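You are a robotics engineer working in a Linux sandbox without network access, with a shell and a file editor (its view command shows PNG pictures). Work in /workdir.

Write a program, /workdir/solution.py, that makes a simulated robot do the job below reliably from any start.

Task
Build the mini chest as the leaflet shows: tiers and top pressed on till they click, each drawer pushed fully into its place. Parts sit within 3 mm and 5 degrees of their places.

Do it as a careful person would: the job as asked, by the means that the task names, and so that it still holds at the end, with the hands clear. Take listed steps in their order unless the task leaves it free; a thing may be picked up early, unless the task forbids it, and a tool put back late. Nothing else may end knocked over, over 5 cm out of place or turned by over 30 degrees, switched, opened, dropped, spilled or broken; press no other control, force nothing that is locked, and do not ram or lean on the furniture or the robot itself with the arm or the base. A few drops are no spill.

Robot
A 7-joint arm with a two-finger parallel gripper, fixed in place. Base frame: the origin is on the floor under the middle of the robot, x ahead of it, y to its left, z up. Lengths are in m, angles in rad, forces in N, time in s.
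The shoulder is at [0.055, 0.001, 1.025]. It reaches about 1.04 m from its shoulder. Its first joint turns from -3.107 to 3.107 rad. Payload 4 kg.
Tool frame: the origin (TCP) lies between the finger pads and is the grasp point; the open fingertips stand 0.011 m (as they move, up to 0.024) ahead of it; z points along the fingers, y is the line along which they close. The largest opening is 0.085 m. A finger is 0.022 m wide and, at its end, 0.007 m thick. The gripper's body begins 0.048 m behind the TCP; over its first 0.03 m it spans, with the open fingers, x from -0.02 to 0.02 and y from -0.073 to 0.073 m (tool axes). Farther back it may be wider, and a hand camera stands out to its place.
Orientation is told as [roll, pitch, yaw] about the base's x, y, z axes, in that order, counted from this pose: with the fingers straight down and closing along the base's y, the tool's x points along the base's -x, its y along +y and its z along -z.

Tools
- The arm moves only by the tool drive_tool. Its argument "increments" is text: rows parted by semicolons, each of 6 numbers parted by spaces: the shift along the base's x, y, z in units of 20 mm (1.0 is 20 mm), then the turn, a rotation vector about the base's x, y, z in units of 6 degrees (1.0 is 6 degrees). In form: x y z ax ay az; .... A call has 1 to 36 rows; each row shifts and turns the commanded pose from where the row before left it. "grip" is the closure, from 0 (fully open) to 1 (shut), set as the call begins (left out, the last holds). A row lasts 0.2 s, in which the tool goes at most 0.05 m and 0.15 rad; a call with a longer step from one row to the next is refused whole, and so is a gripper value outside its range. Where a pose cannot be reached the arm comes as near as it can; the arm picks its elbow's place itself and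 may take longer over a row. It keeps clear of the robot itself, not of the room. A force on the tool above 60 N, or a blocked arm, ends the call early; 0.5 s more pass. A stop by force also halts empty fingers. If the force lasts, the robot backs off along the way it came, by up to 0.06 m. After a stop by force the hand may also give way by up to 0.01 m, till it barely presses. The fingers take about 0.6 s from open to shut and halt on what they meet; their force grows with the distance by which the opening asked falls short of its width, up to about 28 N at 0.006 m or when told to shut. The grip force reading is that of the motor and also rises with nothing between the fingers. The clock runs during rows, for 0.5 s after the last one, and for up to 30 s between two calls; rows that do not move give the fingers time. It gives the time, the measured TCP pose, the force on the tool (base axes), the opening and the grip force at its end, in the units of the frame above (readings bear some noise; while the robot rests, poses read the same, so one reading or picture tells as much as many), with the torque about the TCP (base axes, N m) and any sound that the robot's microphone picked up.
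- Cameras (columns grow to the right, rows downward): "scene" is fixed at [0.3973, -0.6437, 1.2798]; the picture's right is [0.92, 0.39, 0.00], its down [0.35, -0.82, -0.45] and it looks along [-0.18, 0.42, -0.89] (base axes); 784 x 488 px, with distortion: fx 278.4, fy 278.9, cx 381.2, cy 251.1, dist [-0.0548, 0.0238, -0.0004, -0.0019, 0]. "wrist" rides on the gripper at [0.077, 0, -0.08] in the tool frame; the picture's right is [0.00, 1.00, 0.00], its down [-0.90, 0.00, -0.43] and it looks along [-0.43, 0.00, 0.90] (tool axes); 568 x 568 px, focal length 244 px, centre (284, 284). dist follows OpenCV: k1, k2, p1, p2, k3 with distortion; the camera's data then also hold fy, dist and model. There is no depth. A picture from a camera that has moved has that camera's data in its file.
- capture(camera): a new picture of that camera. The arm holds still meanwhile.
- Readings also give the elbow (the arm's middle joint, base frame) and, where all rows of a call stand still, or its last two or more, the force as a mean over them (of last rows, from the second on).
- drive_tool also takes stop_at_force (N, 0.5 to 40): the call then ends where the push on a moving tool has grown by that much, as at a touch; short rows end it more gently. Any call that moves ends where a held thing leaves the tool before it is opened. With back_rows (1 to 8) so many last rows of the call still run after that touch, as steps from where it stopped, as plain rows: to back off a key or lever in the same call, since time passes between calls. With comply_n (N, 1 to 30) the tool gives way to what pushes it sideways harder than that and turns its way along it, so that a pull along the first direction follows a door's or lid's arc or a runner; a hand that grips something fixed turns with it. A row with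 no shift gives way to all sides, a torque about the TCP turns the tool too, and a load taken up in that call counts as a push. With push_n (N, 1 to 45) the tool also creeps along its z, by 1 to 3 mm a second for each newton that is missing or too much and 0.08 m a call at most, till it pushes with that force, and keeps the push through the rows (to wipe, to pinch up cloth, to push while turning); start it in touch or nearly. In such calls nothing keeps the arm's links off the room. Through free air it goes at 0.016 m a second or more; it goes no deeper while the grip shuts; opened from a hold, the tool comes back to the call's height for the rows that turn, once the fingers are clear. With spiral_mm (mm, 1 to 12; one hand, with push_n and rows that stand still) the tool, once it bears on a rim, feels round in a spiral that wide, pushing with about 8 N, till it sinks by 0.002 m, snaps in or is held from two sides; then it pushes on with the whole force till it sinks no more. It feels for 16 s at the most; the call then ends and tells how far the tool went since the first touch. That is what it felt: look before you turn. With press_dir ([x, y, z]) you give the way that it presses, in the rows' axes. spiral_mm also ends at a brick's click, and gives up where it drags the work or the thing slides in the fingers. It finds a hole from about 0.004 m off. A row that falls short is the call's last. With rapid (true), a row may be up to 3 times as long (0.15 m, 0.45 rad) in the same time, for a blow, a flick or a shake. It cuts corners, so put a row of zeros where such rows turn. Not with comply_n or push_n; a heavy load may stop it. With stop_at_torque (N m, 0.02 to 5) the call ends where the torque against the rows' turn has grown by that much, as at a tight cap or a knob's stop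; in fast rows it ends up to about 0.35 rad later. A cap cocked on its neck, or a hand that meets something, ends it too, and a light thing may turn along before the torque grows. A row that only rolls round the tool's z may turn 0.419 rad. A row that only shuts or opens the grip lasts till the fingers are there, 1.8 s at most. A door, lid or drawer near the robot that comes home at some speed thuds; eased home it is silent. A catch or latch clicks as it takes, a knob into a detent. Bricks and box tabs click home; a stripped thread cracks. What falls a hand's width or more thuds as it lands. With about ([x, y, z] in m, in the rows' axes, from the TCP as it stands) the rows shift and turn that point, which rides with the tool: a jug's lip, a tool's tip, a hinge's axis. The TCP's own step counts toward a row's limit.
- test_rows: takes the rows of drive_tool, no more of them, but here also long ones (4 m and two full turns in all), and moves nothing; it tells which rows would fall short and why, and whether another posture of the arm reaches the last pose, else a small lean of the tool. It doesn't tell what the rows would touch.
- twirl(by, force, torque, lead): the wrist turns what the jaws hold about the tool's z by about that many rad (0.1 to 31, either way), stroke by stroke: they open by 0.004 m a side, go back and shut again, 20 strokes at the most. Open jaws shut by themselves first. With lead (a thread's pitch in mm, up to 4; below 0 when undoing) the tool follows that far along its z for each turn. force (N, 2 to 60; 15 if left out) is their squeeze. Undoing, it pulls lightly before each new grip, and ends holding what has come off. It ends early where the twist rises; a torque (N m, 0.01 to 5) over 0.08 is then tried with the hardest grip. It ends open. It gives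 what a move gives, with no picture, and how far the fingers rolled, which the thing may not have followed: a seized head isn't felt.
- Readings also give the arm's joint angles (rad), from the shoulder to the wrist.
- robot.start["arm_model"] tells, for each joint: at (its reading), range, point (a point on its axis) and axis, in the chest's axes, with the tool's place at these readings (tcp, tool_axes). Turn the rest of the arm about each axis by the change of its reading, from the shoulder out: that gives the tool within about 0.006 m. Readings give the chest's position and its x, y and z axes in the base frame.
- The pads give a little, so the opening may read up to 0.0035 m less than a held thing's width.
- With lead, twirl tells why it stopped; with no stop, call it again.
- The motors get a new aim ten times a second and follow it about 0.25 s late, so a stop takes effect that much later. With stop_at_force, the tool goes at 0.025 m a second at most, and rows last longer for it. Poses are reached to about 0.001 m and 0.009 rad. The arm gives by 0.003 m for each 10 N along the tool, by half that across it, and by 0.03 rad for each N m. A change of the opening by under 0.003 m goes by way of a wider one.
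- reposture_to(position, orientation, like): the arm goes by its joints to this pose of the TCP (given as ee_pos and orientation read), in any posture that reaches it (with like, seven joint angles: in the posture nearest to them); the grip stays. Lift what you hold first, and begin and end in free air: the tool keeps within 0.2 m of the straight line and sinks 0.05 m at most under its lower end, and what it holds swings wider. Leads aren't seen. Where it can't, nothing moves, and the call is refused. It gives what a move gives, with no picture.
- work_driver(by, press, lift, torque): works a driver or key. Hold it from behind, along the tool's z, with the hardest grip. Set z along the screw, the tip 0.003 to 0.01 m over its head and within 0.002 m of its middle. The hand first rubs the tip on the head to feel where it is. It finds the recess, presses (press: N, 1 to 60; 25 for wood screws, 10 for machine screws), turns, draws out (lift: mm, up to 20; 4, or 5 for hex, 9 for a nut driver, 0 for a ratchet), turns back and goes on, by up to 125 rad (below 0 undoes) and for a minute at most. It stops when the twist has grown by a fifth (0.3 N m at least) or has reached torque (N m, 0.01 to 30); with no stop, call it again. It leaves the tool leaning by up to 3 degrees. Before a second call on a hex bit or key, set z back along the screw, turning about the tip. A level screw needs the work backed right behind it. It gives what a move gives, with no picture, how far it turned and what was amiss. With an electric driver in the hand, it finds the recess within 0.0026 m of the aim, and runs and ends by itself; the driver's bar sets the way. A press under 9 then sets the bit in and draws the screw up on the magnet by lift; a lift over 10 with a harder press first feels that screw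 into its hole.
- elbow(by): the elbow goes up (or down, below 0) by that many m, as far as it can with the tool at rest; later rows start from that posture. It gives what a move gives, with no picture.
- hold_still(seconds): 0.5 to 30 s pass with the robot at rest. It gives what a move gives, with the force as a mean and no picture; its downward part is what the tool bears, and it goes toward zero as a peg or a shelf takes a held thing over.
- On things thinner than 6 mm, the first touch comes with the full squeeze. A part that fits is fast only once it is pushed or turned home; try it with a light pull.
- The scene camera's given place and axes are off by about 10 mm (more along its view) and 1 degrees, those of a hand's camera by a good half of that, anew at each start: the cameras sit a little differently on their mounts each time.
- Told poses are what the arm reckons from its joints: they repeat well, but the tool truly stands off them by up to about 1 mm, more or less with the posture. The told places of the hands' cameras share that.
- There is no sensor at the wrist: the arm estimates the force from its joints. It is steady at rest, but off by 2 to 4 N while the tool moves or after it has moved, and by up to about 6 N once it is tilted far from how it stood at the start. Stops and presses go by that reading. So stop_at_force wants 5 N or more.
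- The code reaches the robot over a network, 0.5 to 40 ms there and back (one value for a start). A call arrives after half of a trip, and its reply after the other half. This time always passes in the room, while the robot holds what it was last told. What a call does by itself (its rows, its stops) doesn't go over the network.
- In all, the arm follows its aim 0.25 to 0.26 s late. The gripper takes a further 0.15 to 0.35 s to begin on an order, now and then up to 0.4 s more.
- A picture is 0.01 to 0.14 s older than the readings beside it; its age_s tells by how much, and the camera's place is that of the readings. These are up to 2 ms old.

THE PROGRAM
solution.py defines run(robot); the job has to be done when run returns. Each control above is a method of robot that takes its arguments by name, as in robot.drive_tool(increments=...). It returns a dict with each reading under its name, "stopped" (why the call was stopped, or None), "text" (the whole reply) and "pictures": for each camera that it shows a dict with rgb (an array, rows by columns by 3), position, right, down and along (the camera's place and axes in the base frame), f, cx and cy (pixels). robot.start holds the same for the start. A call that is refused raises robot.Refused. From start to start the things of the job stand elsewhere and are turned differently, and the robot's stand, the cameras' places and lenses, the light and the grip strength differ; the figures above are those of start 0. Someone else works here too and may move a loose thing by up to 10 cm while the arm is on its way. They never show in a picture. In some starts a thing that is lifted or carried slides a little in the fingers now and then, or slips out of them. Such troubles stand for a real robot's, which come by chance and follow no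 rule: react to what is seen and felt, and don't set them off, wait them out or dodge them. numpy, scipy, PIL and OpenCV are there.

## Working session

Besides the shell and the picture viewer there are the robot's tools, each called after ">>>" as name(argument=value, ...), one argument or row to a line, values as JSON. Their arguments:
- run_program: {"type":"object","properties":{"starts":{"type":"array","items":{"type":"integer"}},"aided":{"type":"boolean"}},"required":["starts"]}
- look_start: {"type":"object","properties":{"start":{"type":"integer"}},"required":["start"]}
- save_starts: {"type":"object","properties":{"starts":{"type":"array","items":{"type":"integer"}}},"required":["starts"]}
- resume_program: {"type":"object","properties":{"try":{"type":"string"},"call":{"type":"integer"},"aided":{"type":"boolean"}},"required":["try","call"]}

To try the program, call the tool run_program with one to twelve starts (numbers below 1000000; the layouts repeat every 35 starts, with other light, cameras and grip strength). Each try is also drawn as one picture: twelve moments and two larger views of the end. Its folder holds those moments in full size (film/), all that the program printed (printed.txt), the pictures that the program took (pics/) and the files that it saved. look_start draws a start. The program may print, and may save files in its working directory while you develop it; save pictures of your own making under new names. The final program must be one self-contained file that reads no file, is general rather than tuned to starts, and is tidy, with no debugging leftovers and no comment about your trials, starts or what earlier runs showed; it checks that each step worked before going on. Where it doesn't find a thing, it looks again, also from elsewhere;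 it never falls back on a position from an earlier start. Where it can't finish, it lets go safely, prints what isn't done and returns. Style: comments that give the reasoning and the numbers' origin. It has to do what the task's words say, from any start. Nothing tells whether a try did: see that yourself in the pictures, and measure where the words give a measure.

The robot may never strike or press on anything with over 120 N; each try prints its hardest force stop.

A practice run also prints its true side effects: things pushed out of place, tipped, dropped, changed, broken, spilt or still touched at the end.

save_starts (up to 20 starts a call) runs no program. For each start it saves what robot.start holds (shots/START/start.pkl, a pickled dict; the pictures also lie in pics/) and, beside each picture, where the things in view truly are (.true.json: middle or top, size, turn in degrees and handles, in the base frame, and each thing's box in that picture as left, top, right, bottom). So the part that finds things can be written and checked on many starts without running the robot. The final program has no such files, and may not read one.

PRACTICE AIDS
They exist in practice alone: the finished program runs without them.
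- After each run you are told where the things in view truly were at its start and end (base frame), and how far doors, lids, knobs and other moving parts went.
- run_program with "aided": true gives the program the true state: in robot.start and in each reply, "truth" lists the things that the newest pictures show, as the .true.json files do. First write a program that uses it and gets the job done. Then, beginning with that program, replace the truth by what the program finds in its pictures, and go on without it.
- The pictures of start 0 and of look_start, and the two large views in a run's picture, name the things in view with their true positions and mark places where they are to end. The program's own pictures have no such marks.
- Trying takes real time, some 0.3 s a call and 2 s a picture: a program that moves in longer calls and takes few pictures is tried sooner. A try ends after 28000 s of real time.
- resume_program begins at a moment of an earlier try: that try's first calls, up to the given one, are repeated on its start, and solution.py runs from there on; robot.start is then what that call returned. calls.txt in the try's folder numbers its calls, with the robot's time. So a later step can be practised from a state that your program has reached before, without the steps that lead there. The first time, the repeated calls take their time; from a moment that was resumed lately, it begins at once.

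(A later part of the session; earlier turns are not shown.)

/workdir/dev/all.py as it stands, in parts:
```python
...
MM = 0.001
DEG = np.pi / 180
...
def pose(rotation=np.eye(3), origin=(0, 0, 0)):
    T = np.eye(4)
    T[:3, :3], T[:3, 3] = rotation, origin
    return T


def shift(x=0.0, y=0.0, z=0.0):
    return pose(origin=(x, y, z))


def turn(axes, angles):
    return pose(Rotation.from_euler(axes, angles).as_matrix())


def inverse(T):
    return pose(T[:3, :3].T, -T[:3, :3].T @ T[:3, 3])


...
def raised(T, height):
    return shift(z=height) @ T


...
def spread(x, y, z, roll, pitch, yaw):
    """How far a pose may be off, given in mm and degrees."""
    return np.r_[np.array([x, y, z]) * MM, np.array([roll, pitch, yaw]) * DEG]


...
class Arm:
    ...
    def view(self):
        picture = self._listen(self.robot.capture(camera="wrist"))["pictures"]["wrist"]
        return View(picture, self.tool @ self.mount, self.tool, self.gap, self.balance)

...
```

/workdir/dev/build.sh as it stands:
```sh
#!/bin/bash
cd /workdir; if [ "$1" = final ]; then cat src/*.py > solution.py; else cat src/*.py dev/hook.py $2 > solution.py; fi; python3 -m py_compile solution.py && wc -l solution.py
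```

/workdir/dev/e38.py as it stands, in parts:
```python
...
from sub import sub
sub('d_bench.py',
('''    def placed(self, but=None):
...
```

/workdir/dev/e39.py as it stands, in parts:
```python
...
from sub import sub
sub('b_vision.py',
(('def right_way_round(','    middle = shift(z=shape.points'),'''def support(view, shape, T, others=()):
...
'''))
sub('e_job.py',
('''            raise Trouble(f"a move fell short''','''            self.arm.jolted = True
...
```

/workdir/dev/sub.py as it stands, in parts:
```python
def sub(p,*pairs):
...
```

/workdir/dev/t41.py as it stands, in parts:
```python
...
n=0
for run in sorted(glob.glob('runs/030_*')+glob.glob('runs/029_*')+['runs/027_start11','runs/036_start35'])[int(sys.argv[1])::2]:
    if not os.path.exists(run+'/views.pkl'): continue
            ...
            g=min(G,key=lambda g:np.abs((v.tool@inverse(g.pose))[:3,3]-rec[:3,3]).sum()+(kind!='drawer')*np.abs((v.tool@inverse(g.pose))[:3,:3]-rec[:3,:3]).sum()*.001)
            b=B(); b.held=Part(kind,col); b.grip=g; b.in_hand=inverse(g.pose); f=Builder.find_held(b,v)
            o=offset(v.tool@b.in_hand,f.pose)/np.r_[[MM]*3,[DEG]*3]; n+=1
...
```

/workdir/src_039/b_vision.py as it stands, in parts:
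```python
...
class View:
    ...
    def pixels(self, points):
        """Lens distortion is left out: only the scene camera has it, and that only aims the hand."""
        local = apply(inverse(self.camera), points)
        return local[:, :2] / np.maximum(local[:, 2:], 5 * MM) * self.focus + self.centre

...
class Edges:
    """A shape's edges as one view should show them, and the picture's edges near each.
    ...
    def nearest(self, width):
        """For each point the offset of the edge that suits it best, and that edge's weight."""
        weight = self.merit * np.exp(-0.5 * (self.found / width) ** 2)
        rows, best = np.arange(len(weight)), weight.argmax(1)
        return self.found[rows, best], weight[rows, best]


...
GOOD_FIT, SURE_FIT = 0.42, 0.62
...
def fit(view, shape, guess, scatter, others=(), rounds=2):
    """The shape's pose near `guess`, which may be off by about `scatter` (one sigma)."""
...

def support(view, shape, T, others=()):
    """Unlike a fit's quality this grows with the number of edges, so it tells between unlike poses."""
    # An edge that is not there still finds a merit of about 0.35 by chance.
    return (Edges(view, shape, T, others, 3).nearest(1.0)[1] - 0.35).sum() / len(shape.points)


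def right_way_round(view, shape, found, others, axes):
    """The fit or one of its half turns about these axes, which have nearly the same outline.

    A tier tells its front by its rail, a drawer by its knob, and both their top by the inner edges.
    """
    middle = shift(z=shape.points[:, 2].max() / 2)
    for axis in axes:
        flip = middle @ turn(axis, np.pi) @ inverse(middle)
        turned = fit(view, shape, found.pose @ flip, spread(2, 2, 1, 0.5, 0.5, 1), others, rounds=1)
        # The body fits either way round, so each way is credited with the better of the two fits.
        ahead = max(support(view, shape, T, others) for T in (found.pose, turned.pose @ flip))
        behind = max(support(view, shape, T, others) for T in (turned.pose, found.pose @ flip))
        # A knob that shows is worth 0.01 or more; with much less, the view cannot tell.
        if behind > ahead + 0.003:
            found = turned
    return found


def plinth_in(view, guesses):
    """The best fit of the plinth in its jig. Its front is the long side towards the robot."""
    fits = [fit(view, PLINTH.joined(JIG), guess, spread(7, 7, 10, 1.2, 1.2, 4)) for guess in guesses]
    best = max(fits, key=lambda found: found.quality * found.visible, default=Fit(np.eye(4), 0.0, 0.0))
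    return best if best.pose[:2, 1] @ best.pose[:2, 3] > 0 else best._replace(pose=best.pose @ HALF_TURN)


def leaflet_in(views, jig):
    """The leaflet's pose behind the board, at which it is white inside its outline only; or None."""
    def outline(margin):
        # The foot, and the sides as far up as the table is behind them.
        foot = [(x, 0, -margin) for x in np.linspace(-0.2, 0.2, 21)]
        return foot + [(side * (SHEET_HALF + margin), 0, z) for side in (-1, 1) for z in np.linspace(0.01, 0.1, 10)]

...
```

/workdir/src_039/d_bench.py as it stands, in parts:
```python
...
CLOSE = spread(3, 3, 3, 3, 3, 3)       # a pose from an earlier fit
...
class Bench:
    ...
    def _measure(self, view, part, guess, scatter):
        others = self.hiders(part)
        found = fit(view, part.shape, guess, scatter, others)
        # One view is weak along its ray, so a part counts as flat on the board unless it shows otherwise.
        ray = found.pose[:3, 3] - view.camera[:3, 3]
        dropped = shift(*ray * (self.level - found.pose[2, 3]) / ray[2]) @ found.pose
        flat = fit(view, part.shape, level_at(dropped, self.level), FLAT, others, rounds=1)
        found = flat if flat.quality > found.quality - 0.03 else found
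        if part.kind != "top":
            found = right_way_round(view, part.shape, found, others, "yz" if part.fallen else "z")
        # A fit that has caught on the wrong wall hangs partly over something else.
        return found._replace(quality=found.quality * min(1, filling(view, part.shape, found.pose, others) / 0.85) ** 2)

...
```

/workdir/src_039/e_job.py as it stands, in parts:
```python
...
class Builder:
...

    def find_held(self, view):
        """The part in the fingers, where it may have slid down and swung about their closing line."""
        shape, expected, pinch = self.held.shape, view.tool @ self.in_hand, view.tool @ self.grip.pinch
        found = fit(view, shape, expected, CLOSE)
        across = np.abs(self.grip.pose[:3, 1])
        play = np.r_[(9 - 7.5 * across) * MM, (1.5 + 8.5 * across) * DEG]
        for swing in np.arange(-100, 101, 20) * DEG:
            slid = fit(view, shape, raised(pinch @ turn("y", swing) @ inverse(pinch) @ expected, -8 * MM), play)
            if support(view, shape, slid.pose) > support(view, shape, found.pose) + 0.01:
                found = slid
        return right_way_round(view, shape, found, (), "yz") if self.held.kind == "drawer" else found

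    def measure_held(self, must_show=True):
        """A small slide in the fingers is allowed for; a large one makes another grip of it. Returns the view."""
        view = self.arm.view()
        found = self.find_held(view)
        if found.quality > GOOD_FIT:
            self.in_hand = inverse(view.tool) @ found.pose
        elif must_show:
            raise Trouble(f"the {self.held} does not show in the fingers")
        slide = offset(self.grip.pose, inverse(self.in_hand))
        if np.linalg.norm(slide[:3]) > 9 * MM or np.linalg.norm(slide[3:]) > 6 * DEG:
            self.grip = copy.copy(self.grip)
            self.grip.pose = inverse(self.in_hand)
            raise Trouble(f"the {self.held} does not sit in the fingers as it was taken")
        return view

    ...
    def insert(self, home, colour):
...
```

```bash
cd /workdir; export OMP_NUM_THREADS=1; cat dev/sub.py; cat > dev/e40.py <<'E'
import sys; sys.path.insert(0,'dev')
from sub import sub
sub('b_vision.py',
(('def support(','def plinth_in('),'''def support(view, shape, T, others=()):
    """How many pieces of the picture's edges this pose explains; that tells between unlike poses."""
    edges = Edges(view, shape, T, others, 3)
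    # Edges of the model that lie behind each other have to share the one in the picture.
    apart = edges.pixels[:, None] - edges.pixels
    across = np.abs((apart * edges.normals[:, None]).sum(2))
    sharing = ((np.linalg.norm(apart, axis=2) < 4) & (across < 1.5)).sum(1)
    # An edge that is not there still finds a merit of about 0.2 in the grain.
    return ((edges.nearest(1.0)[1] - 0.2) / sharing).sum()


def right_way_round(view, part, found, others=()):
    """The fit or a half turn of it, which has nearly the same outline.

    A tier tells its front by its rail and a drawer by its knob. A fallen part may also
    lie upside down, which its inner edges tell.
    """
    shape = part.shape
    middle = shift(z=shape.points[:, 2].max() / 2)
    for axis in "yz" if part.fallen else "z":
        flip = middle @ turn(axis, np.pi) @ inverse(middle)
        turned = fit(view, shape, found.pose @ flip, spread(2, 2, 1, 0.5, 0.5, 1), others, rounds=1)
        # The body fits either way round, so each way is credited with the better of the two fits.
        ahead = max(support(view, shape, T, others) for T in (found.pose, turned.pose @ flip))
        behind = max(support(view, shape, T, others) for T in (turned.pose, found.pose @ flip))
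        # A knob that shows is worth 2 to 4; with much less, the view cannot tell.
        if behind > ahead + 0.5:
            found = turned
    return found


'''))
sub('d_bench.py',('right_way_round(view, part.shape, found, others, "yz" if part.fallen else "z")','right_way_round(view, part, found, others)'))
sub('e_job.py',(('    def find_held(','    def measure_held('),'''    def find_held(self, view):
        """The part in the fingers, where it may have slid down and swung about their closing line."""
        shape, expected, pinch = self.held.shape, view.tool @ self.in_hand, view.tool @ self.grip.pinch
        found = fit(view, shape, expected, CLOSE)
        if found.quality < SURE_FIT:
            across = np.abs(self.grip.pose[:3, 1])
            play = np.r_[(9 - 7.5 * across) * MM, (1.5 + 8.5 * across) * DEG]
            swings = [pinch @ turn("y", swing) @ inverse(pinch) for swing in np.arange(-100, 101, 20) * DEG]
            fits = [fit(view, shape, raised(swing @ expected, -8 * MM), play) for swing in swings]
            found = max(found, *fits, key=lambda found: support(view, shape, found.pose))
        # The grip that builds a drawer in also has its knob right under the camera.
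        return right_way_round(view, self.held, found) if self.held.kind == "drawer" and self.grip.final else found

'''))
E
python3 dev/e40.py; sed -i "s/runs\/030_\*')+glob.glob('runs\/029_\*')/runs\/030_*')+glob.glob('runs\/039_*')+glob.glob('runs\/029_*')/; s/b.held=Part(kind,col);/b.held=Part(kind,col); b.held.fallen=True;/" dev/t41.py; time (python3 dev/t41.py 0 > dev/o0.txt & python3 dev/t41.py 1 > dev/o1.txt; wait); cat dev/o0.txt dev/o1.txt
```

```text
def sub(p,*pairs):
    p='/workdir/src/'+p; s=open(p).read()
    for a,b in pairs:
        if isinstance(a,tuple):
            i=s.index(a[0]); j=s.index(a[1],i); s=s[:i]+b+s[j:]
        else:
            assert s.count(a)==1,(p,a,s.count(a)); s=s.replace(a,b)
    open(p,'w').write(s)
027_start11  363.6 orange drawer q 0.86 [  0.2 -11.3 -24.1 -27.2  -0.5   0.1] | was  q 0.27 vis 0.79 (0.0 0.2 -3.6 | -1.4 -0.9 0.4) 
029_start27  257.4 yellow drawer q 0.83 [-0.3 -0.6 -1.9 -3.6  0.1 -0.1] | was  q 0.82 vis 0.84 (-0.3 -0.6 -1.9 | -3.6 0.1 -0.1) 
029_start27  526.8 orange drawer q 0.74 [-0.2 -0.7 -2.4 -4.2 -0.1  0. ] | was  q 0.74 vis 0.80 (-0.2 -0.7 -2.4 | -4.2 -0.1 0.1) 
029_start29  325.9 orange drawer q 0.71 [-0.3 -0.8 -2.8 -5.1  0.1  0.4] | was  q 0.71 vis 0.81 (-0.3 -0.8 -2.8 | -5.1 0.1 0.3) 
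029_start29  402.9 yellow drawer q 0.73 [-0.3 -2.2 -5.4 -7.6  0.   0.3] | was  q 0.73 vis 0.83 (-0.4 -2.2 -5.4 | -7.6 0.1 0.3) 
029_start9  119.3 pink tier q 0.91 [ 0.  -0.4 -5.5 -1.   0.  -0. ] | was  q 0.91 vis 0.48 (0.0 -0.4 -5.5 | -1.0 0.0 -0.0) 
029_start9  226.7 yellow drawer q 0.81 [-0.  -1.  -2.7 -3.4  0.1 -0.1] | was  q 0.80 vis 0.85 (-0.0 -1.0 -2.7 | -3.4 0.1 -0.1) 
030_start10  334.6 white drawer q 0.80 [  0.2   0.2 -12.1  -8.6   0.1   0.3] | was  q 0.86 vis 0.78 (0.2 0.3 -12.2 | 8.6 -0.1 -179.7) 
030_start10  377.5 white drawer q 0.78 [  0.4   2.  -14.8  -4.4  -0.2   0.1] | was  q 0.85 vis 0.83 (0.4 2.1 -14.8 | 4.4 0.2 -179.9) 
030_start10  537.3 white drawer q 0.70 [ 0.2 -1.1 -2.4 -4.4  0.5  0.2] | was  q 0.77 vis 0.76 (0.2 -1.1 -2.4 | 4.3 -0.5 -179.8) 
030_start34  151.2 teal tier q 0.86 [ -0.1  -0.1 -11.6  -0.6  -0.2   0.1] | was  q 0.86 vis 0.47 (-0.1 -0.1 -11.6 | -0.6 -0.2 0.1) 
030_start34  428.8 orange drawer q 0.68 [  0.5 -48.4 -13.5 -78.9  -0.1   0. ] | was  q 0.15 vis 0.80 (-7.7 12.2 7.3 | -0.4 -0.1 -179.6) 
039_start70   91.8 purple tier q 0.55 [-0.2  1.  -0.1  0.  -0.   0.3] | was  q 0.56 vis 0.68 (-0.2 1.1 -0.1 | 0.0 0.0 0.3) 
039_start75  234.5 yellow drawer q 0.76 [ -0.3  -1.7 -16.7  -3.2   0.4   0.1] | was  q 0.76 vis 0.87 (-0.3 -1.7 -16.7 | -3.2 0.4 0.1) 
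039_start75  234.5 yellow drawer q 0.77 [ -0.3  -1.7 -16.7  -3.2   0.4   0.1] | was  q 0.77 vis 0.87 (-0.0 -0.0 0.0 | 0.0 -0.0 0.0) 
039_start75  360.3 orange drawer q 0.83 [  0.   -9.8 -19.3 -32.1   0.1   0. ] | was  q 0.83 vis 0.85 (0.1 -9.8 -19.3 | -32.1 0.0 -0.1) 
039_start75  360.3 orange drawer q 0.84 [  0.   -9.9 -19.3 -32.1   0.1   0. ] | was  q 0.84 vis 0.84 (-0.1 -0.1 -0.0 | -0.1 -0.0 0.1) 
039_start75  367.0 orange drawer q 0.94 [  0.4  -9.8 -19.6 -32.3  -0.3  -0.2] | was  q 0.94 vis 0.85 (0.4 0.1 -0.2 | -0.2 -0.3 -0.4) 
039_start75  386.5 orange drawer q 0.68 [  0.2  -9.9 -20.6 -29.3  -0.   -0.5] | was  q 0.68 vis 0.83 (0.1 -9.9 -20.6 | -29.3 -0.1 -0.5) 
039_start75  386.5 orange drawer q 0.69 [  0.2  -9.9 -20.6 -29.3  -0.   -0.6] | was  q 0.68 vis 0.83 (-0.0 0.0 -0.0 | -0.0 0.0 0.0) 
039_start75  392.7 orange drawer q 0.80 [  0.4 -10.1 -20.6 -29.3  -0.1  -0.7] | was  q 0.80 vis 0.84 (0.3 -0.1 -0.0 | -0.0 0.0 -0.3) 
039_start75  523.0 yellow drawer q 0.75 [-0.  -1.1 -2.3 -4.2  0.1 -0. ] | was  q 0.75 vis 0.80 (-0.0 -1.1 -2.3 | -4.2 0.1 -0.0) 
039_start75  562.3 white drawer q 0.73 [ 0.1 -1.3 -1.9 -4.   0.  -0.1] | was  q 0.73 vis 0.80 (0.1 -1.2 -2.0 | -4.0 0.0 -0.1) 
039_start78   84.8 purple tier q 0.59 [  0.3  -7.2 -28.6  19.7  -0.3   0.1] | was  q 0.67 vis 0.63 (-0.3 11.2 -28.6 | -19.8 0.3 0.1) 
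039_start78   84.8 purple tier q 0.58 [  0.2  -7.2 -28.6  19.7  -0.2   0.1] | was  q 0.66 vis 0.63 (0.0 -0.0 -0.0 | -0.0 -0.0 -0.0) 
039_start78   90.5 purple tier q 0.76 [ -0.3  11.1 -28.7 -20.    0.7   0.4] | was  q 0.76 vis 0.63 (-0.0 -0.0 -0.2 | -0.2 0.4 0.4) 
039_start78  121.0 purple tier q 0.85 [-0.1 -0.7 -4.4 -0.9 -0.   0.1] | was  q 0.85 vis 0.47 (-0.1 -0.7 -4.4 | -0.9 -0.0 0.1) 
039_start78  123.7 purple tier q 0.84 [-0.1 -0.8 -4.3 -1.  -0.   0.1] | was  q 0.84 vis 0.47 (-0.1 -0.8 -4.4 | -1.0 -0.0 0.1) 
039_start78  184.1 pink tier q 0.79 [ 0.1  0.2 -5.3 -0.8  0.2  0.1] | was  q 0.79 vis 0.69 (0.1 0.2 -5.3 | -0.8 0.2 0.1) 
039_start78  187.1 pink tier q 0.76 [ 0.1  0.3 -5.2 -0.8  0.1  0.1] | was  q 0.76 vis 0.69 (0.1 0.3 -5.2 | -0.8 0.2 0.1) 
039_start78  194.3 pink tier q 0.79 [ 0.1  0.3 -5.3 -0.8  0.2  0.1] | was  q 0.79 vis 0.69 (0.1 0.3 -5.3 | -0.8 0.2 0.0) 
039_start78  197.3 pink tier q 0.75 [ 0.1  0.3 -5.2 -0.8  0.1  0.1] | was  q 0.75 vis 0.69 (0.1 0.3 -5.2 | -0.8 0.1 0.1) 
230
029_start28  319.4 orange drawer q 0.74 [ 0.1 -1.2 -2.1 -4.5  0.2  0.2] | was  q 0.74 vis 0.80 (0.1 -1.2 -2.1 | -4.6 0.2 0.2) 
029_start28  426.6 white drawer q 0.87 [ -0.4  -8.3 -17.2 -25.6   1.1   0.3] | was  q 0.79 vis 0.81 (-0.3 -8.3 -17.1 | -25.6 1.0 -0.1) 
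029_start30  129.1 teal tier q 0.88 [ 0.2  0.3 -4.8 -0.6 -0.2 -0.1] | was  q 0.88 vis 0.53 (0.2 0.3 -4.8 | -0.7 -0.2 -0.1) 
029_start30  170.0 pink tier q 0.67 [ 0.1 -0.4 -6.7 -0.6 -0.2 -0.1] | was  q 0.67 vis 0.68 (0.1 -0.4 -6.7 | -0.6 -0.4 -0.2) 
029_start30  199.6 white top q 0.88 [ 0.   0.2 -6.6  1.5 -0.3 -0.2] | was  q 0.88 vis 0.62 (0.0 0.2 -6.6 | 1.5 -0.3 -0.2) 
029_start30  237.1 yellow drawer q 0.80 [ 0.  -1.4 -3.9 -6.   0.2 -0.2] | was  q 0.80 vis 0.83 (0.0 -1.4 -3.9 | -6.0 0.2 -0.2) 
030_start1  158.1 pink tier q 0.71 [-0.1  4.2  0.6  0.7  0.1 -0.1] | was  q 0.71 vis 0.46 (0.1 -0.2 0.6 | 0.7 0.1 179.9) 
030_start1  160.5 pink tier q 0.71 [-0.1  4.1  0.6  0.7  0.1 -0.1] | was  q 0.71 vis 0.46 (0.1 -0.1 0.6 | 0.7 0.1 179.9) 
030_start28  130.5 teal tier q 0.75 [ 0.1  4.   0.3  0.6  0.1 -0. ] | was  q 0.75 vis 0.48 (-0.1 -0.0 0.3 | 0.6 0.1 180.0) 
030_start4  142.7 teal tier q 0.72 [ 0.1 -0.2 -6.4 -0.8 -0.2  0. ] | was  q 0.72 vis 0.69 (0.1 -0.2 -6.4 | -0.8 -0.2 0.0) 
030_start4  145.0 teal tier q 0.72 [ 0.1 -0.1 -6.5 -0.7 -0.2  0. ] | was  q 0.72 vis 0.69 (0.1 -0.1 -6.5 | -0.7 -0.2 0.0) 
030_start4  397.1 orange drawer q 0.72 [ -0.1 -13.  -27.2 -27.9  -0.    0.3] | was  q 0.37 vis 0.82 (0.9 -5.1 -18.0 | -13.9 -0.8 -0.5) 
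036_start35  428.6 yellow drawer q 0.48 [-0.3  1.2 -1.8 -1.1  0.4 -0.2] | was  q 0.82 vis 0.94 (3.8 12.3 -6.4 | 140.3 1.1 0.8) 
036_start35  549.1 yellow drawer q 0.32 [-2.2 19.  20.8 37.   3.4  0.3] | was  q 0.44 vis 0.86 (-1.4 -1.9 -6.2 | 19.2 -2.6 179.5) 
036_start35  556.4 yellow drawer q 0.56 [-1.4  1.3 28.5 21.9  2.3  1.3] | was  q 0.61 vis 0.69 (1.6 12.3 32.7 | 40.8 -1.5 -178.2) 
036_start35  556.4 yellow drawer q 0.58 [-1.4  1.4 28.6 21.8  2.2  1.3] | was  q 0.60 vis 0.69 (0.0 0.0 -0.0 | 0.0 -0.1 0.0) 
036_start35  720.3 yellow drawer q 0.70 [-0.5  3.2 16.3 26.4  0.7  0.3] | was  q 0.70 vis 0.78 (-0.5 3.3 16.3 | 26.4 0.5 0.4) 
036_start35  724.7 yellow drawer q 0.67 [-0.3  3.4 16.3 26.6 -0.1  0. ] | was  q 0.68 vis 0.79 (0.1 0.2 -0.0 | 0.3 -0.6 -0.1) 
039_start85   84.6 purple tier q 0.62 [  0.3  -3.5 -29.4  20.1  -0.2   0.2] | was  q 0.67 vis 0.63 (-0.3 7.4 -29.3 | -20.2 0.2 0.2) 
039_start85   84.6 purple tier q 0.62 [  0.3  -3.4 -29.4  20.1  -0.2   0.2] | was  q 0.67 vis 0.63 (0.0 0.0 -0.0 | -0.0 0.0 -0.0) 
039_start85   90.3 purple tier q 0.79 [ -0.3   7.3 -29.5 -20.6   0.3   0.1] | was  q 0.79 vis 0.63 (-0.0 0.0 -0.2 | -0.4 0.2 -0.0) 
039_start85  149.4 teal tier q 0.70 [ 0.  -0.2 -5.1 -0.6  0.  -0. ] | was  q 0.70 vis 0.68 (0.0 -0.2 -5.1 | -0.6 0.0 -0.0) 
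039_start85  152.1 teal tier q 0.69 [ 0.  -0.1 -5.1 -0.6  0.  -0. ] | was  q 0.69 vis 0.68 (0.0 -0.1 -5.1 | -0.6 0.0 -0.0) 
211
real	1m9.831s
user	2m11.377s
sys	0m0.742s
```

```bash
cd /workdir; cat dev/x9.py; awk '$1>440' runs/038_start42/log.txt | grep -v "test \| view " | cut -c1-200 | head -130
```

```text
# practice drops: open the fingers at chosen moments
_MAXTR=60
_rng=np.random.default_rng(int(_tm.time())); _done=set()
def _truth(b,tag,name):
    r=b.robot.capture(camera="scene"); t=r.get('truth'); t=t.get('things',[]) if isinstance(t,dict) else t or []
    _log('TRUTH',tag,[(np.round(apply(inverse(b.bench.jig),np.array(x['centre']))*1000),x.get('tilt')) for x in t if name in x['name']])
def _drop(b,T):
    _log('DROP',b.held,_p(T,b.bench.seat if b.held.kind!='drawer' else None)); b.go(b.carrying(T),rest=2)
    b.arm.set_fingers(b.grip.opening+.004); b.arm.move(backed_off(b.arm.tool,.05)); b.arm.set_fingers(0)
    _truth(b,'after drop',b.held.colour+' drawer' if b.held.kind!='top' else 'top'); b.check_hold()
_lp=Builder.look_past_held
def _l2(b,tool):
    _lp(b,tool)
    if b.held not in _done:
        _done.add(b.held); k=_rng.choice([0,0,4,12,30]); a=_rng.uniform(0,6.28)
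        T=b.bench.seat@shift(k*MM*np.cos(a),k*MM*np.sin(a),_rng.uniform(.02,.035)); b.travel(b.carrying(T)); _drop(b,T)
#
_cf2=Builder.chest_tilt
def _ct(b,view):
    r=_cf2(b,view)
    if b.held not in _done:
        _done.add(b.held); T=b.arm.tool@b.in_hand@shift(y=_rng.choice([-20,-8,0,10,25])*MM); _drop(b,T)
    return r
Builder.chest_tilt=_ct
 440.5   move 17 {'opening': 0.085, 'rest': 2} at [-282.4  -81.8   84.8] err [-0.1 -0.4  0.2] F [-0.6  0.5  1.2] gap 0.0848 q [ 0.5 -0.7  0.8 -1.4]   7.0s
 440.5     meas yellow drawer q 0.58 vis 0.83 fill 0.71 (-307.1 -198.2 0.5 | -0.0 0.0 55.1) 
 440.5     meas yellow drawer q 0.58 vis 0.83 fill 0.71 (-307.1 -198.2 0.5 | -0.0 0.0 55.1) 
 440.5     meas orange drawer q 0.85 vis 1.00 fill 0.98 (-311.0 -77.7 0.6 | -0.0 -0.0 82.5) 
 440.5     meas yellow drawer q 0.57 vis 0.82 fill 0.71 (-306.8 -197.8 1.0 | -0.2 -0.0 55.2) search
 440.5     meas yellow drawer q 0.08 vis 0.94 fill 0.53 (-274.0 -182.5 0.2 | -2.2 6.0 -127.3) search
 442.4   move 1 {'opening': 0.067, 'rest': 3} at [-275.9  -82.6   73.8] err [-0.7 -0.2  0.2] F [-0.7 -0.1 -0.2] gap 0.0669 q [ 0.5 -0.7  0.7 -1.3]   3.1s
 444.9   move 1 {'stop_at_force': 9} at [-283.1  -82.    28.8] err [-0.3 -0.6 -0.5] F [-1.3 -0.4 -0.2] gap 0.0669 q [ 0.4 -0.8  0.6 -1.3]   4.2s
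 446.6   move 1 {'opening': 0, 'rest': 3} at [-283.1  -81.4   29.9] err [-0.1  0.3  0.9] F [-1.  -0.6  0.4] gap 0.0541 q [ 0.4 -0.8  0.7 -1.3]   4.3s
 450.8   move 15 {'opening': None, 'rest': 2} at [ -29.  -129.8  108.2] err [ 0.2 -0.2 -0.1] F [0.8 0.4 1.4] gap 0.0541 q [ 0.9 -0.9  0.7 -2. ]   10.3s
 452.4   move 1 {'stop_at_force': 9} at [ -29.4 -129.3   87.9] err [-0.1  0.3 -0.4] F [0.3 0.7 0.3] gap 0.0541 q [ 0.9 -1.   0.6 -1.9]   3.9s
 452.4     held q 0.71 vis 0.70 (-0.4 -0.8 -0.3 | -0.6 0.0 0.3) in chest (-30.8 -102.7 57.9 | -0.6 -0.0 0.3) 0.71 0.36 0.53 0.21 0.37 0.71 0.71 0.71 0.43 0.34 0.22 0.23 0.66 0.78
 452.4     chest q 0.73 vis 0.10 (0.4 1.2 1.3 | -0.0 -0.1 0.2)
 454.0   move 1 {'step': 0.01} at [ -29.3 -122.9   88.1] err [-0.1  0.4  0.1] F [ 0.6  0.1 -0.1] gap 0.0541 q [ 0.9 -1.   0.6 -1.9]   2.1s
 454.9   move 1 {'step': 0.01} at [ -29.5 -120.6   88. ] err [-0.3 -0.3  0. ] F [ 0.3  0.4 -1.2] gap 0.0541 q [ 0.9 -1.   0.6 -1.9]   2.1s
 455.9   move 1 {'step': 0.01} at [ -29.  -117.1   88.2] err [0.2 0.2 0.2] F [ 1.   0.7 -0.3] gap 0.0541 q [ 0.9 -1.   0.6 -1.9]   2.0s
 457.6   move 1 {'stop_at_force': 6, 'step': 0.002} at [ -29.5 -108.5   88.1] err [-0.3 -0.2  0.1] F [ 0.8 -0.6  0. ] gap 0.0541 q [ 0.9 -1.   0.6 -1.9]   4.1s
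 457.6     TILT 0.00
 457.6 DROP orange drawer (-30.0 -70.7 59.2 | -0.3 0.0 0.2)
 459.1   move 1 {'rest': 2} at [-30.1 -98.3  88. ] err [-0.5  0.2 -0. ] F [-0.7 -0.1  0.1] gap 0.0541 q [ 0.9 -1.   0.7 -2. ]   3.5s
 460.9   move 1 {'opening': 0.071, 'rest': 3} at [-30.  -98.4  88. ] err [-0.2  0.  -0. ] F [-0.6  0.1  0.2] gap 0.0707 q [ 0.9 -1.   0.7 -2. ]   3.1s
 462.0   move 1 {} at [ -30.2 -106.7  137.4] err [-0.1  0.6  0.2] F [0.  0.4 0.3] gap 0.0707 q [ 1.  -0.8  0.8 -2.1]   2.2s
 464.1   move 1 {'opening': 0, 'rest': 3} at [ -30.  -107.   137.2] err [ 0.1 -0.  -0.1] F [-0.1  0.2  0.9] gap 0.0 q [ 1.  -0.8  0.8 -2.1]   3.1s
 464.1 TRUTH after drop [(array([-30., -78.,  67.]), 9), (array([  75., -229.,   14.]), 15)]
 464.1 PRINT left drawer of row 2: the orange drawer slipped out of the fingers
 471.2   move 30 {'opening': 0.085, 'rest': 2} at [-305.6 -275.6  220.4] err [ 1.  -0.6  0.4] F [-1.3 -0.3 -0.2] gap 0.0851 q [ 0.3 -0.1  1.  -0.6]   10.6s
 471.2     meas white drawer q 0.77 vis 1.00 fill 0.99 (-165.9 -186.8 0.1 | 0.0 -0.0 -29.1) 
 471.2     meas yellow drawer q 0.80 vis 1.00 fill 0.99 (-307.2 -197.7 0.5 | 0.1 -0.1 54.9) search
 471.2     meas yellow drawer q 0.35 vis 1.00 fill 0.83 (-279.8 -217.1 0.7 | 0.1 -0.0 54.6) search
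 471.2     meas yellow drawer q 0.14 vis 1.00 fill 0.55 (-339.3 -175.3 0.1 | 0.0 -0.0 -124.9) search
 475.4   move 13 {'opening': 0.085, 'rest': 2} at [ -30.1 -157.3  220.8] err [ 0.3 -1.   0.8] F [-1.1 -1.5 -0.4] gap 0.0851 q [ 0.6 -0.2  1.   0.4]   5.7s
 475.4     meas yellow drawer q 0.84 vis 1.00 fill 0.88 (-307.0 -198.5 -0.0 | -0.0 0.0 55.2) 
 475.4     meas white drawer q 0.82 vis 1.00 fill 0.98 (-165.6 -187.2 0.2 | -0.1 -0.0 -28.9) 
 475.4     meas orange drawer q 0.82 vis 1.00 fill 0.99 (81.0 -223.7 -0.7 | 1.5 14.8 -84.5) 
 475.4     meas orange drawer q 0.71 vis 0.63 fill 0.99 (-23.2 -79.2 7.3 | -3.0 -0.2 179.4) search
 475.4     meas orange drawer q 0.27 vis 1.00 fill 0.76 (-37.8 -96.9 0.0 | -0.0 -0.0 -90.4) search
 475.4     meas orange drawer q 0.15 vis 0.80 fill 0.72 (-40.1 -50.8 29.8 | 180.0 -0.0 -90.8) search
 475.4 TAKE orange drawer (80.6 -223.9 -0.3 | 1.2 15.2 -84.6) grip w 3 lean -10.0 final False
 484.9   move 28 {'opening': 0.085, 'rest': 2} at [ 121.2 -223.7   86.8] err [ 0.1  0.9 -0.6] F [0.2 0.8 1.4] gap 0.0851 q [ 1.1 -1.1  0.9 -1.3]   10.5s
 484.9     meas orange drawer q 0.77 vis 0.98 fill 0.99 (80.6 -223.7 0.0 | 1.7 14.8 -84.5) 
 487.0   move 1 {'opening': 0.016, 'rest': 3} at [ 119.4 -228.1   77.2] err [-0.6  0.1 -0.7] F [-0.5 -0.4 -0.1] gap 0.016 q [ 1.1 -1.1  0.8 -1.3]   3.3s
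 489.5   move 1 {'stop_at_force': 9} at [ 120.7 -225.3   33. ] err [-0.2 -1.  -0.1] F [1.2 0.4 1.4] gap 0.016 q [ 1.  -1.3  0.8 -1.1]   4.2s
 491.5   move 1 {'opening': 0, 'rest': 3} at [ 121.  -224.9   33.2] err [ 0.2 -0.1  0.1] F [-0.2  0.2 -0.8] gap 0.0029 q [ 1.  -1.3  0.8 -1.1]   5.2s
 491.5 PUT orange drawer ['(180.0 -148.0 0.0 | 0.0 0.0 -90.0)', '(150.0 -148.0 0.0 | 0.0 0.0 180.0)', '(150.0 -126.0 0.0 | 0.0 0.0 0.0)', '(150.0 -170.0 0.0 | 0.0 0.0 90.0)']
 494.4   move 8 {'rest': 2} at [ 221.3 -143.4   77.4] err [0.3 1.  0.3] F [-2.1 -1.6  0.5] gap 0.0029 q [ 1.2 -0.8  1.3 -1.8]   6.5s
 494.4     held q 0.81 vis 0.59 (-1.4 -3.5 -3.4 | 0.9 0.3 -0.2) in chest (175.8 -148.3 40.7 | 0.7 0.0 -90.3) 0.81 0.53 0.56 0.16 0.42 0.75 0.80 0.80 0.38 0.38 0.60 0.53 0.82 0.84
 497.5   move 2 {'stop_at_force': 6} at [ 224.9 -144.8   34. ] err [-0.1  0.  -0.1] F [-0.7  0.  -0.1] gap 0.0029 q [ 1.1 -0.9  1.2 -1.8]   5.1s
 499.2   move 1 {'opening': 0.016, 'rest': 3} at [ 224.9 -144.8   34.1] err [-0.1  0.   0. ] F [-0.8 -0.7  0.1] gap 0.016 q [ 1.1 -0.9  1.2 -1.8]   1.9s
 500.4   move 1 {} at [ 225.5 -137.2   78.7] err [-0.1 -0.2  0.3] F [-1.9  0.2 -1.1] gap 0.016 q [ 1.1 -0.8  1.3 -1.8]   1.2s
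 500.4 TAKE orange drawer (180.0 -148.0 0.0 | 0.0 0.0 -90.0) grip w 54 lean 10.0 final True
 510.6   move 43 {'opening': 0.085, 'rest': 2} at [ 153.3 -147.6   82.5] err [ 1.7  0.4 -1.2] F [-0.4 -1.1 -0.5] gap 0.0851 q [0.  0.3 0.6 1.9]   9.3s
 510.6     meas orange drawer q 0.89 vis 1.00 fill 0.99 (183.4 -148.9 0.7 | -0.0 -0.0 -89.8) 
 512.1   move 1 {'opening': 0.067, 'rest': 3} at [ 148.6 -148.9   73.3] err [ 1.3  0.1 -0.4] F [-0.6 -1.  -0.5] gap 0.0672 q [0.  0.3 0.5 1.9]   1.7s
 514.7   move 1 {'stop_at_force': 9} at [ 155.1 -149.1   28.7] err [ 0.1 -0.  -0.7] F [ 1.   1.1 -0.2] gap 0.0672 q [0.1 0.3 0.4 1.8]   3.1s
 516.6   move 1 {'opening': 0, 'rest': 3} at [ 155.  -149.1   28.5] err [-0.  -0.1 -0.5] F [1.4 1.1 0.5] gap 0.0541 q [0.1 0.3 0.4 1.8]   4.0s
 516.6 HEARD pop
 524.5 HEARD snap
 526.7   move 41 {'opening': None, 'rest': 2} at [ -30.6 -130.8  107.2] err [-1.2 -1.   0.1] F [ 0.1 -0.2  1. ] gap 0.0541 q [ 1.1 -1.   0.8 -1.9] POP SNAP  29.2s
 528.2   move 1 {'stop_at_force': 9} at [ -29.1 -130.2   86.7] err [ 0.2 -0.5 -0.4] F [-1.1  0.3 -1.2] gap 0.0541 q [ 1.  -1.1  0.7 -1.8]   3.2s
 528.2     held q 0.72 vis 0.62 (1.9 -1.3 4.7 | 2.2 -1.5 -1.5) in chest (-28.2 -104.2 61.5 | 2.3 -1.6 -1.1) 0.72 0.44 0.49 0.35 0.17 0.71 0.72 0.69 0.43 0.38 0.21 0.22 0.52 0.76
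 528.2     chest q 0.58 vis 0.10 (0.1 1.0 1.0 | -0.0 -0.1 0.2)
 529.8   move 1 {'step': 0.01} at [ -30.6 -124.4   83.4] err [-0.2 -2.6 -0.6] F [-0.4 -6.2  0.8] gap 0.0541 q [ 1.  -1.1  0.8 -1.8]   3.4s
 530.8   move 1 {'step': 0.01} at [ -30.5 -119.4   84.4] err [-0.  -0.6  0.4] F [-0.2 -5.8  0.4] gap 0.0541 q [ 1.  -1.1  0.8 -1.9]   3.1s
 531.7   move 1 {'step': 0.01} at [ -30.3 -115.5   84.1] err [0.1 0.4 0.1] F [ 0.3 -5.4  0.1] gap 0.0541 q [ 1.  -1.1  0.8 -1.9]   3.7s
 531.7 HEARD pop
 532.9   move 1 {'stop_at_force': 6, 'step': 0.002} at [ -30.1 -114.7   83.8] err [ 0.4 -7.9 -0.2] F [-0.1 -2.7 -1.3] gap 0.0541 q [ 1.  -1.1  0.8 -1.9] POP stopped in row 3: the force on the tool cha
 534.0   move 1 {'step': 0.01} at [ -30.7 -127.1   84.6] err [-0.6  0.6  0.8] F [-0.3 -0.1 -0.5] gap 0.0541 q [ 1.  -1.1  0.8 -1.8]   4.7s
 534.0     held q 0.68 vis 0.68 (0.2 0.4 1.9 | 1.0 -0.5 -0.4) in chest (-32.4 -100.2 55.9 | -0.9 1.1 1.0) 0.68 0.41 0.40 0.22 0.34 0.64 0.69 0.69 0.43 0.37 0.35 0.22 0.53 0.70
 534.0     chest q 0.09 vis 0.08 (0.7 1.2 1.1 | -0.0 -0.1 0.3)
 535.7   move 1 {'step': 0.01} at [ -29.6 -124.4   86.9] err [-0.  -0.5  0.7] F [ 0.1 -0.7 -0.8] gap 0.0541 q [ 1.  -1.1  0.7 -1.8]   4.1s
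 536.7   move 1 {'step': 0.01} at [ -29.8 -120.3   86.1] err [-0.2  0.6 -0.1] F [ 1.2 -0.9 -1.8] gap 0.0541 q [ 1.  -1.1  0.8 -1.8]   4.1s
 537.6   move 1 {'step': 0.01} at [ -29.6 -118.    86.5] err [-0.  -0.1  0.3] F [ 1.  -1.4 -1.7] gap 0.0541 q [ 1.  -1.1  0.8 -1.8]   4.2s
 539.3   move 1 {'stop_at_force': 6, 'step': 0.002} at [ -29.9 -113.8   85.5] err [-0.2 -4.9 -0.7] F [ 0.4 -3.4 -1.3] gap 0.0541 q [ 1.  -1.1  0.8 -1.9]  stopped in row 6: the force on the tool change
 540.5   move 1 {'step': 0.01} at [ -29.7 -128.5   85.9] err [0.1 1.3 0.4] F [ 0.5  1.2 -0.4] gap 0.0541 q [ 1.  -1.1  0.7 -1.8]   5.2s
 540.5     held q 0.70 vis 0.68 (-0.2 0.4 1.3 | 0.4 -0.1 -0.0) in chest (-30.8 -101.2 57.0 | -0.7 0.4 0.4) 0.70 0.50 0.55 0.27 0.42 0.70 0.70 0.70 0.43 0.28 0.21 0.21 0.55 0.74
 540.5     chest q 0.08 vis 0.09 (0.1 1.0 1.0 | -0.0 -0.1 0.2)
 542.1   move 1 {'step': 0.01} at [ -28.4 -123.7   86.6] err [-0.4  0.5  0.1] F [-1.3  0.5 -1.8] gap 0.0541 q [ 1.  -1.1  0.7 -1.8]   3.9s
 543.0   move 1 {'step': 0.01} at [ -28.4 -121.8   86.3] err [-0.3 -0.6 -0.2] F [-0.8  0.6 -1.2] gap 0.0541 q [ 1.  -1.1  0.7 -1.8]   4.3s
 544.0   move 1 {'step': 0.01} at [ -28.2 -117.7   86.6] err [-0.1  0.5  0.1] F [-1.1  0.4 -2.3] gap 0.0541 q [ 1.  -1.1  0.7 -1.8]   4.2s
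 545.7   move 1 {'stop_at_force': 6, 'step': 0.002} at [ -28.6 -111.9   86.5] err [-0.5 -2.7 -0. ] F [-2.6 -4.4 -0.8] gap 0.0541 q [ 1.  -1.1  0.8 -1.9]   7.7s
 545.7     TILT 1.25
 545.7 DROP orange drawer (-28.9 -103.4 58.9 | -0.1 -0.1 0.2)
 547.2   move 1 {'rest': 2} at [ -27.6 -129.3   86.3] err [ 1.   2.7 -0.2] F [ 0.   1.  -0.7] gap 0.0541 q [ 1.  -1.1  0.7 -1.8]   5.5s
 548.9   move 1 {'opening': 0.071, 'rest': 3} at [ -27.7 -129.2   86.4] err [-0.1  0.1  0.1] F [-0.5  1.3 -0.2] gap 0.0707 q [ 1.  -1.1  0.7 -1.8]   4.5s
 550.1   move 1 {} at [ -27.5 -138.1  136.2] err [ 0.1 -0.4  0.5] F [ 0.6 -0.4 -0.3] gap 0.0707 q [ 1.2 -0.9  0.8 -2. ]   1.9s
 552.0   move 1 {'opening': 0, 'rest': 3} at [ -27.3 -138.2  136.2] err [ 0.3 -0.3  0.3] F [ 0.2 -0.1 -0.2] gap 0.0 q [ 1.2 -0.9  0.8 -2. ]   3.2s
 552.0 TRUTH after drop [(array([-28., -22.,  73.]), 0), (array([ -28., -118.,   15.]), 0)]
 552.0 PRINT left drawer of row 2: the orange drawer slipped out of the fingers
 553.8   move 1 {'rest': 0} at [ -27.6 -137.7  349.9] err [-0.3  0.4 -0.1] F [-0.6  0.6  1. ] gap 0.0 q [ 1.7 -0.4  1.3 -2.4]   3.7s
 555.1   move 1 {} at [ -21.  -100.4  349.7] err [-0.9  0.2 -0.3] F [0.1 0.4 0.3] gap 0.0 q [ 2.1 -0.6  0.9 -2.2]   3.1s
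 562.4 REPOSTURE True [-0.99, -0.063, 0.007, 1.95, -0.007, 0.733, 0.017] None 0
 566.4   move 10 {'opening': 0.085, 'rest': 2} at [ -27.5 -186.5  220.2] err [ 0.1 -0.   0.2] F [-0.5  0.2  0.2] gap 0.0851 q [-0.  -0.   1.   0.2]   6.9s
 566.4     meas yellow drawer q 0.87 vis 0.98 fill 0.88 (-307.4 -198.3 0.0 | 0.0 0.0 55.0) 
 566.4     meas orange drawer q 0.45 vis 0.60 fill 0.85 (-27.0 -76.7 0.1 | 0.0 0.0 179.2) 
 566.4     meas orange drawer q 0.46 vis 0.63 fill 0.84 (-27.0 -81.9 0.1 | 0.0 0.0 179.3) 
 566.4     meas white drawer q 0.81 vis 1.00 fill 0.98 (-165.8 -186.9 0.2 | -0.1 0.0 -28.8) 
 566.4     meas orange drawer q 0.80 vis 1.00 fill 1.00 (-27.5 -111.7 1.0 | 0.1 -0.0 -0.8) search
 566.4     meas orange drawer q 0.43 vis 0.57 fill 0.83 (-26.9 -72.7 0.1 | 0.0 0.0 179.2) search
 566.4     meas orange drawer q 0.17 vis 1.00 fill 0.64 (-28.0 -150.1 0.1 | -0.0 0.0 179.0) search
 566.4     meas orange drawer q 0.18 vis 0.57 fill 0.54 (-26.9 -72.3 0.1 | 0.0 0.0 179.3) search
 572.3   move 17 {'opening': 0.085, 'rest': 2} at [378.3 -57.5 249.6] err [-0.1  0.3 -0.4] F [-0.7 -1.1 -0.2] gap 0.0851 q [-0.2  0.2  1.7  2.3]   7.9s
 575.5   move 10 {'opening': 0.085, 'rest': 2} at [176.8 -40.  250.2] err [-0.2 -0.   0.2] F [ 0.1 -0.8 -0.9] gap 0.0851 q [-0.2  0.1  1.3  2. ]   5.9s
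 575.5     meas orange drawer q 0.83 vis 0.57 fill 0.90 (-27.7 -111.7 0.1 | -0.0 -0.0 -1.0) 
 579.1   move 11 {'opening': 0.085, 'rest': 2} at [-63.4 -40.3 250.4] err [-0.4 -0.3  0.4] F [-0.1  0.6 -2. ] gap 0.0851 q [-0.3  0.2  1.2  1.5]   5.9s
 579.1     meas orange drawer q 0.82 vis 1.00 fill 0.99 (-27.2 -111.6 0.1 | -0.0 -0.0 -0.8) 
 579.1     meas white drawer q 0.75 vis 1.00 fill 0.99 (-165.5 -186.6 0.1 | -0.0 -0.0 -28.9) 
 579.1     meas orange drawer q 0.13 vis 0.48 fill 0.63 (8.9 -63.7 29.4 | -176.3 -4.2 100.8) search
 583.0   move 11 {'opening': 0.085, 'rest': 2} at [-283.4  -40.   250.5] err [-0.4  0.   0.5] F [-0.4  0.9  1.1] gap 0.0851 q [-0.3  0.2  1.3  1.1]   5.4s
 583.0     meas yellow drawer q 0.85 vis 1.00 fill 0.99 (-307.1 -197.4 0.0 | -0.0 -0.0 54.9) 
 583.0     meas orange drawer q 0.77 vis 1.00 fill 0.99 (-28.0 -111.4 0.0 | -0.1 0.0 -0.8) 
 583.0     meas white drawer q 0.82 vis 0.88 fill 1.00 (-166.0 -186.4 0.0 | 0.0 -0.0 -29.0) 
 583.0     meas orange drawer q 0.03 vis 0.91 fill 0.24 (-43.4 -126.9 -0.2 | 0.2 0.1 89.1) search
 583.0     meas orange drawer q 0.13 vis 0.56 fill 0.57 (9.8 -82.4 28.4 | -175.3 -0.2 110.5) search
 583.0     meas orange drawer q 0.05 vis 0.99 fill 0.31 (-43.6 -95.3 0.1 | 0.3 0.3 88.8) search
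 588.4   move 17 {'opening': 0.085, 'rest': 2} at [-400.2   -8.1  189.5] err [-0.2 -1.1 -0.5] F [ 0.7 -2.  -0.6] gap 0.0851 q [ 0.1 -0.   1.2 -0.5]   7.9s
 588.4     meas yellow drawer q 0.86 vis 0.94 fill 0.96 (-306.3 -198.5 -0.0 | -0.0 0.0 55.3) 
 592.0   move 12 {'opening': 0.085, 'rest': 2} at [-133.    -7.7  189.9] err [ 0.4 -0.7 -0.1] F [-1.1 -0.3 -0.8] gap 0.0851 q [ 0.1 -0.   1.1 -0. ]   6.8s
 592.0     meas orange drawer q 0.87 vis 0.55 fill 0.99 (-27.2 -112.8 0.3 | 2.3 0.0 0.2) 
 592.0     meas white drawer q 0.81 vis 1.00 fill 0.99 (-165.5 -187.8 0.0 | -0.1 0.0 -28.7) 
 595.8   move 12 {'opening': 0.085, 'rest': 2} at [133.   -7.3 189.9] err [-0.4 -0.3 -0.1] F [-0.8 -0.2 -1.5] gap 0.0851 q [ 0.1 -0.1  1.2  0.5]   6.4s
 599.3   move 12 {'opening': 0.085, 'rest': 2} at [378.4 -28.8 189.9] err [-0.2  0.1 -0.1] F [-1.1 -0.1 -2.1] gap 0.0851 q [ 0.1 -0.1  1.6  0.8]   6.0s
 602.4   move 10 {'opening': 0.085, 'rest': 2} at [ 399.2 -227.1  189.8] err [-0.8 -0.1 -0.2] F [-0.3 -0.7 -1.1] gap 0.0851 q [ 0.1 -0.1  1.2  1.1]   5.7s
 606.0   move 12 {'opening': 0.085, 'rest': 2} at [ 133.5 -226.9  189.5] err [ 0.1  0.1 -0.5] F [-1.1 -1.1 -1.2] gap 0.0851 q [ 0.  -0.   0.9  0.7]   6.9s
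 606.0     meas orange drawer q 0.85 vis 1.00 fill 0.99 (-27.4 -112.1 0.4 | 0.0 0.1 -0.9) 
 609.6   move 12 {'opening': 0.085, 'rest': 2} at [-133.  -226.7  189.9] err [ 0.3  0.3 -0.1] F [ 0.8  0.2 -1.1] gap 0.0851 q [-0.2  0.   0.8 -0.1]   6.7s
 609.6     meas yellow drawer q 0.87 vis 1.00 fill 0.90 (-307.2 -197.6 0.2 | 0.0 -0.0 54.9) 
 609.6     meas orange drawer q 0.79 vis 1.00 fill 0.99 (-27.1 -111.7 0.5 | 0.0 -0.0 -0.9) 
 609.6     meas white drawer q 0.82 vis 1.00 fill 0.99 (-165.7 -186.5 0.4 | -0.0 0.0 -29.1) 
 613.5   move 12 {'opening': 0.085, 'rest': 2} at [-400.  -227.5  189.9] err [ 0.  -0.5 -0.1] F [ 0.4  0.1 -0.8] gap 0.0851 q [-0.3  0.2  0.9 -0.9]   6.3s
 613.5     meas yellow drawer q 0.82 vis 1.00 fill 0.98 (-306.9 -198.1 0.0 | 0.0 -0.0 54.9) 
```

```bash
cd /workdir; export OMP_NUM_THREADS=1; python3 dev/mkx8b.py 2 2; dev/build.sh dev dev/x8.py
```

```text
1891 solution.py
```

>>> resume_program(
  try="030_start34",
  call=265,
  aided=true,
)

```text
start 34: the program ran to its end; ended at 588 s after 107 calls; force stops 0; side effects: mc drawer3 is still touched; picture: runs/040_start34/film.png
truly, at the start (base frame, m): little yellow drawer middle [0.293, -0.699, 0.744], turned 103.0 degrees; little white drawer middle [0.419, -0.282, 0.744], turned -117.0 degrees; little orange drawer middle [0.654, -0.111, 0.744], turned 36.0 degrees; little yellow drawer middle [0.597, -0.018, 0.744], turned -45.0 degrees; little white drawer middle [0.095, -0.623, 0.735], turned 95.0 degrees; little orange drawer middle [0.171, -0.487, 0.744], turned -33.0 degrees; purple drawer tier middle [0.264, -0.37, 0.752], turned 179.0 degrees; teal drawer tier middle [0.775, -0.215, 0.752], turned -101.0 degrees; pink drawer tier middle [0.381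, -0.503, 0.752], turned -135.0 degrees; trinket top middle [0.48, -0.145, 0.738], turned -35.0 degrees; blue project board middle [0.449, -0.329, 0.729], turned -135.0 degrees; drawer plinth middle [0.492, -0.371, 0.739], turned -135.0 degrees; mini chest leaflet middle [0.64, -0.519, 0.853], turned -135.0 degrees
truly, at the end (base frame, m): little yellow drawer middle [0.293, -0.699, 0.744], turned 103.0 degrees; little white drawer middle [0.445, -0.302, 0.744], turned -45.0 degrees; little orange drawer middle [0.305, -0.527, 0.795], turned -105.0 degrees; little yellow drawer middle [0.508, -0.346, 0.761], turned -135.0 degrees; little white drawer middle [0.465, -0.389, 0.761], turned -135.0 degrees; little orange drawer middle [0.225, -0.41, 0.744], turned 50.0 degrees; purple drawer tier middle [0.492, -0.372, 0.766], turned -135.0 degrees; teal drawer tier middle [0.492, -0.372, 0.806], turned -135.0 degrees; pink drawer tier middle [0.492, -0.372, 0.846], turned -135.0 degrees; trinket top middle [0.492, -0.372, 0.872], turned 45.0 degrees; drawer plinth middle [0.492, -0.372, 0.739], turned -135.0 degrees; blue project board middle [0.449, -0.329, 0.729], turned -135.0 degrees; mini chest leaflet middle [0.64, -0.519, 0.853], turned -135.0 degrees
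x0: the orange drawer does not sit in the fingers as it was taken
x0: the orange drawer does not sit in the fingers as it was taken
x0: the orange drawer lies otherwise than it seemed
```

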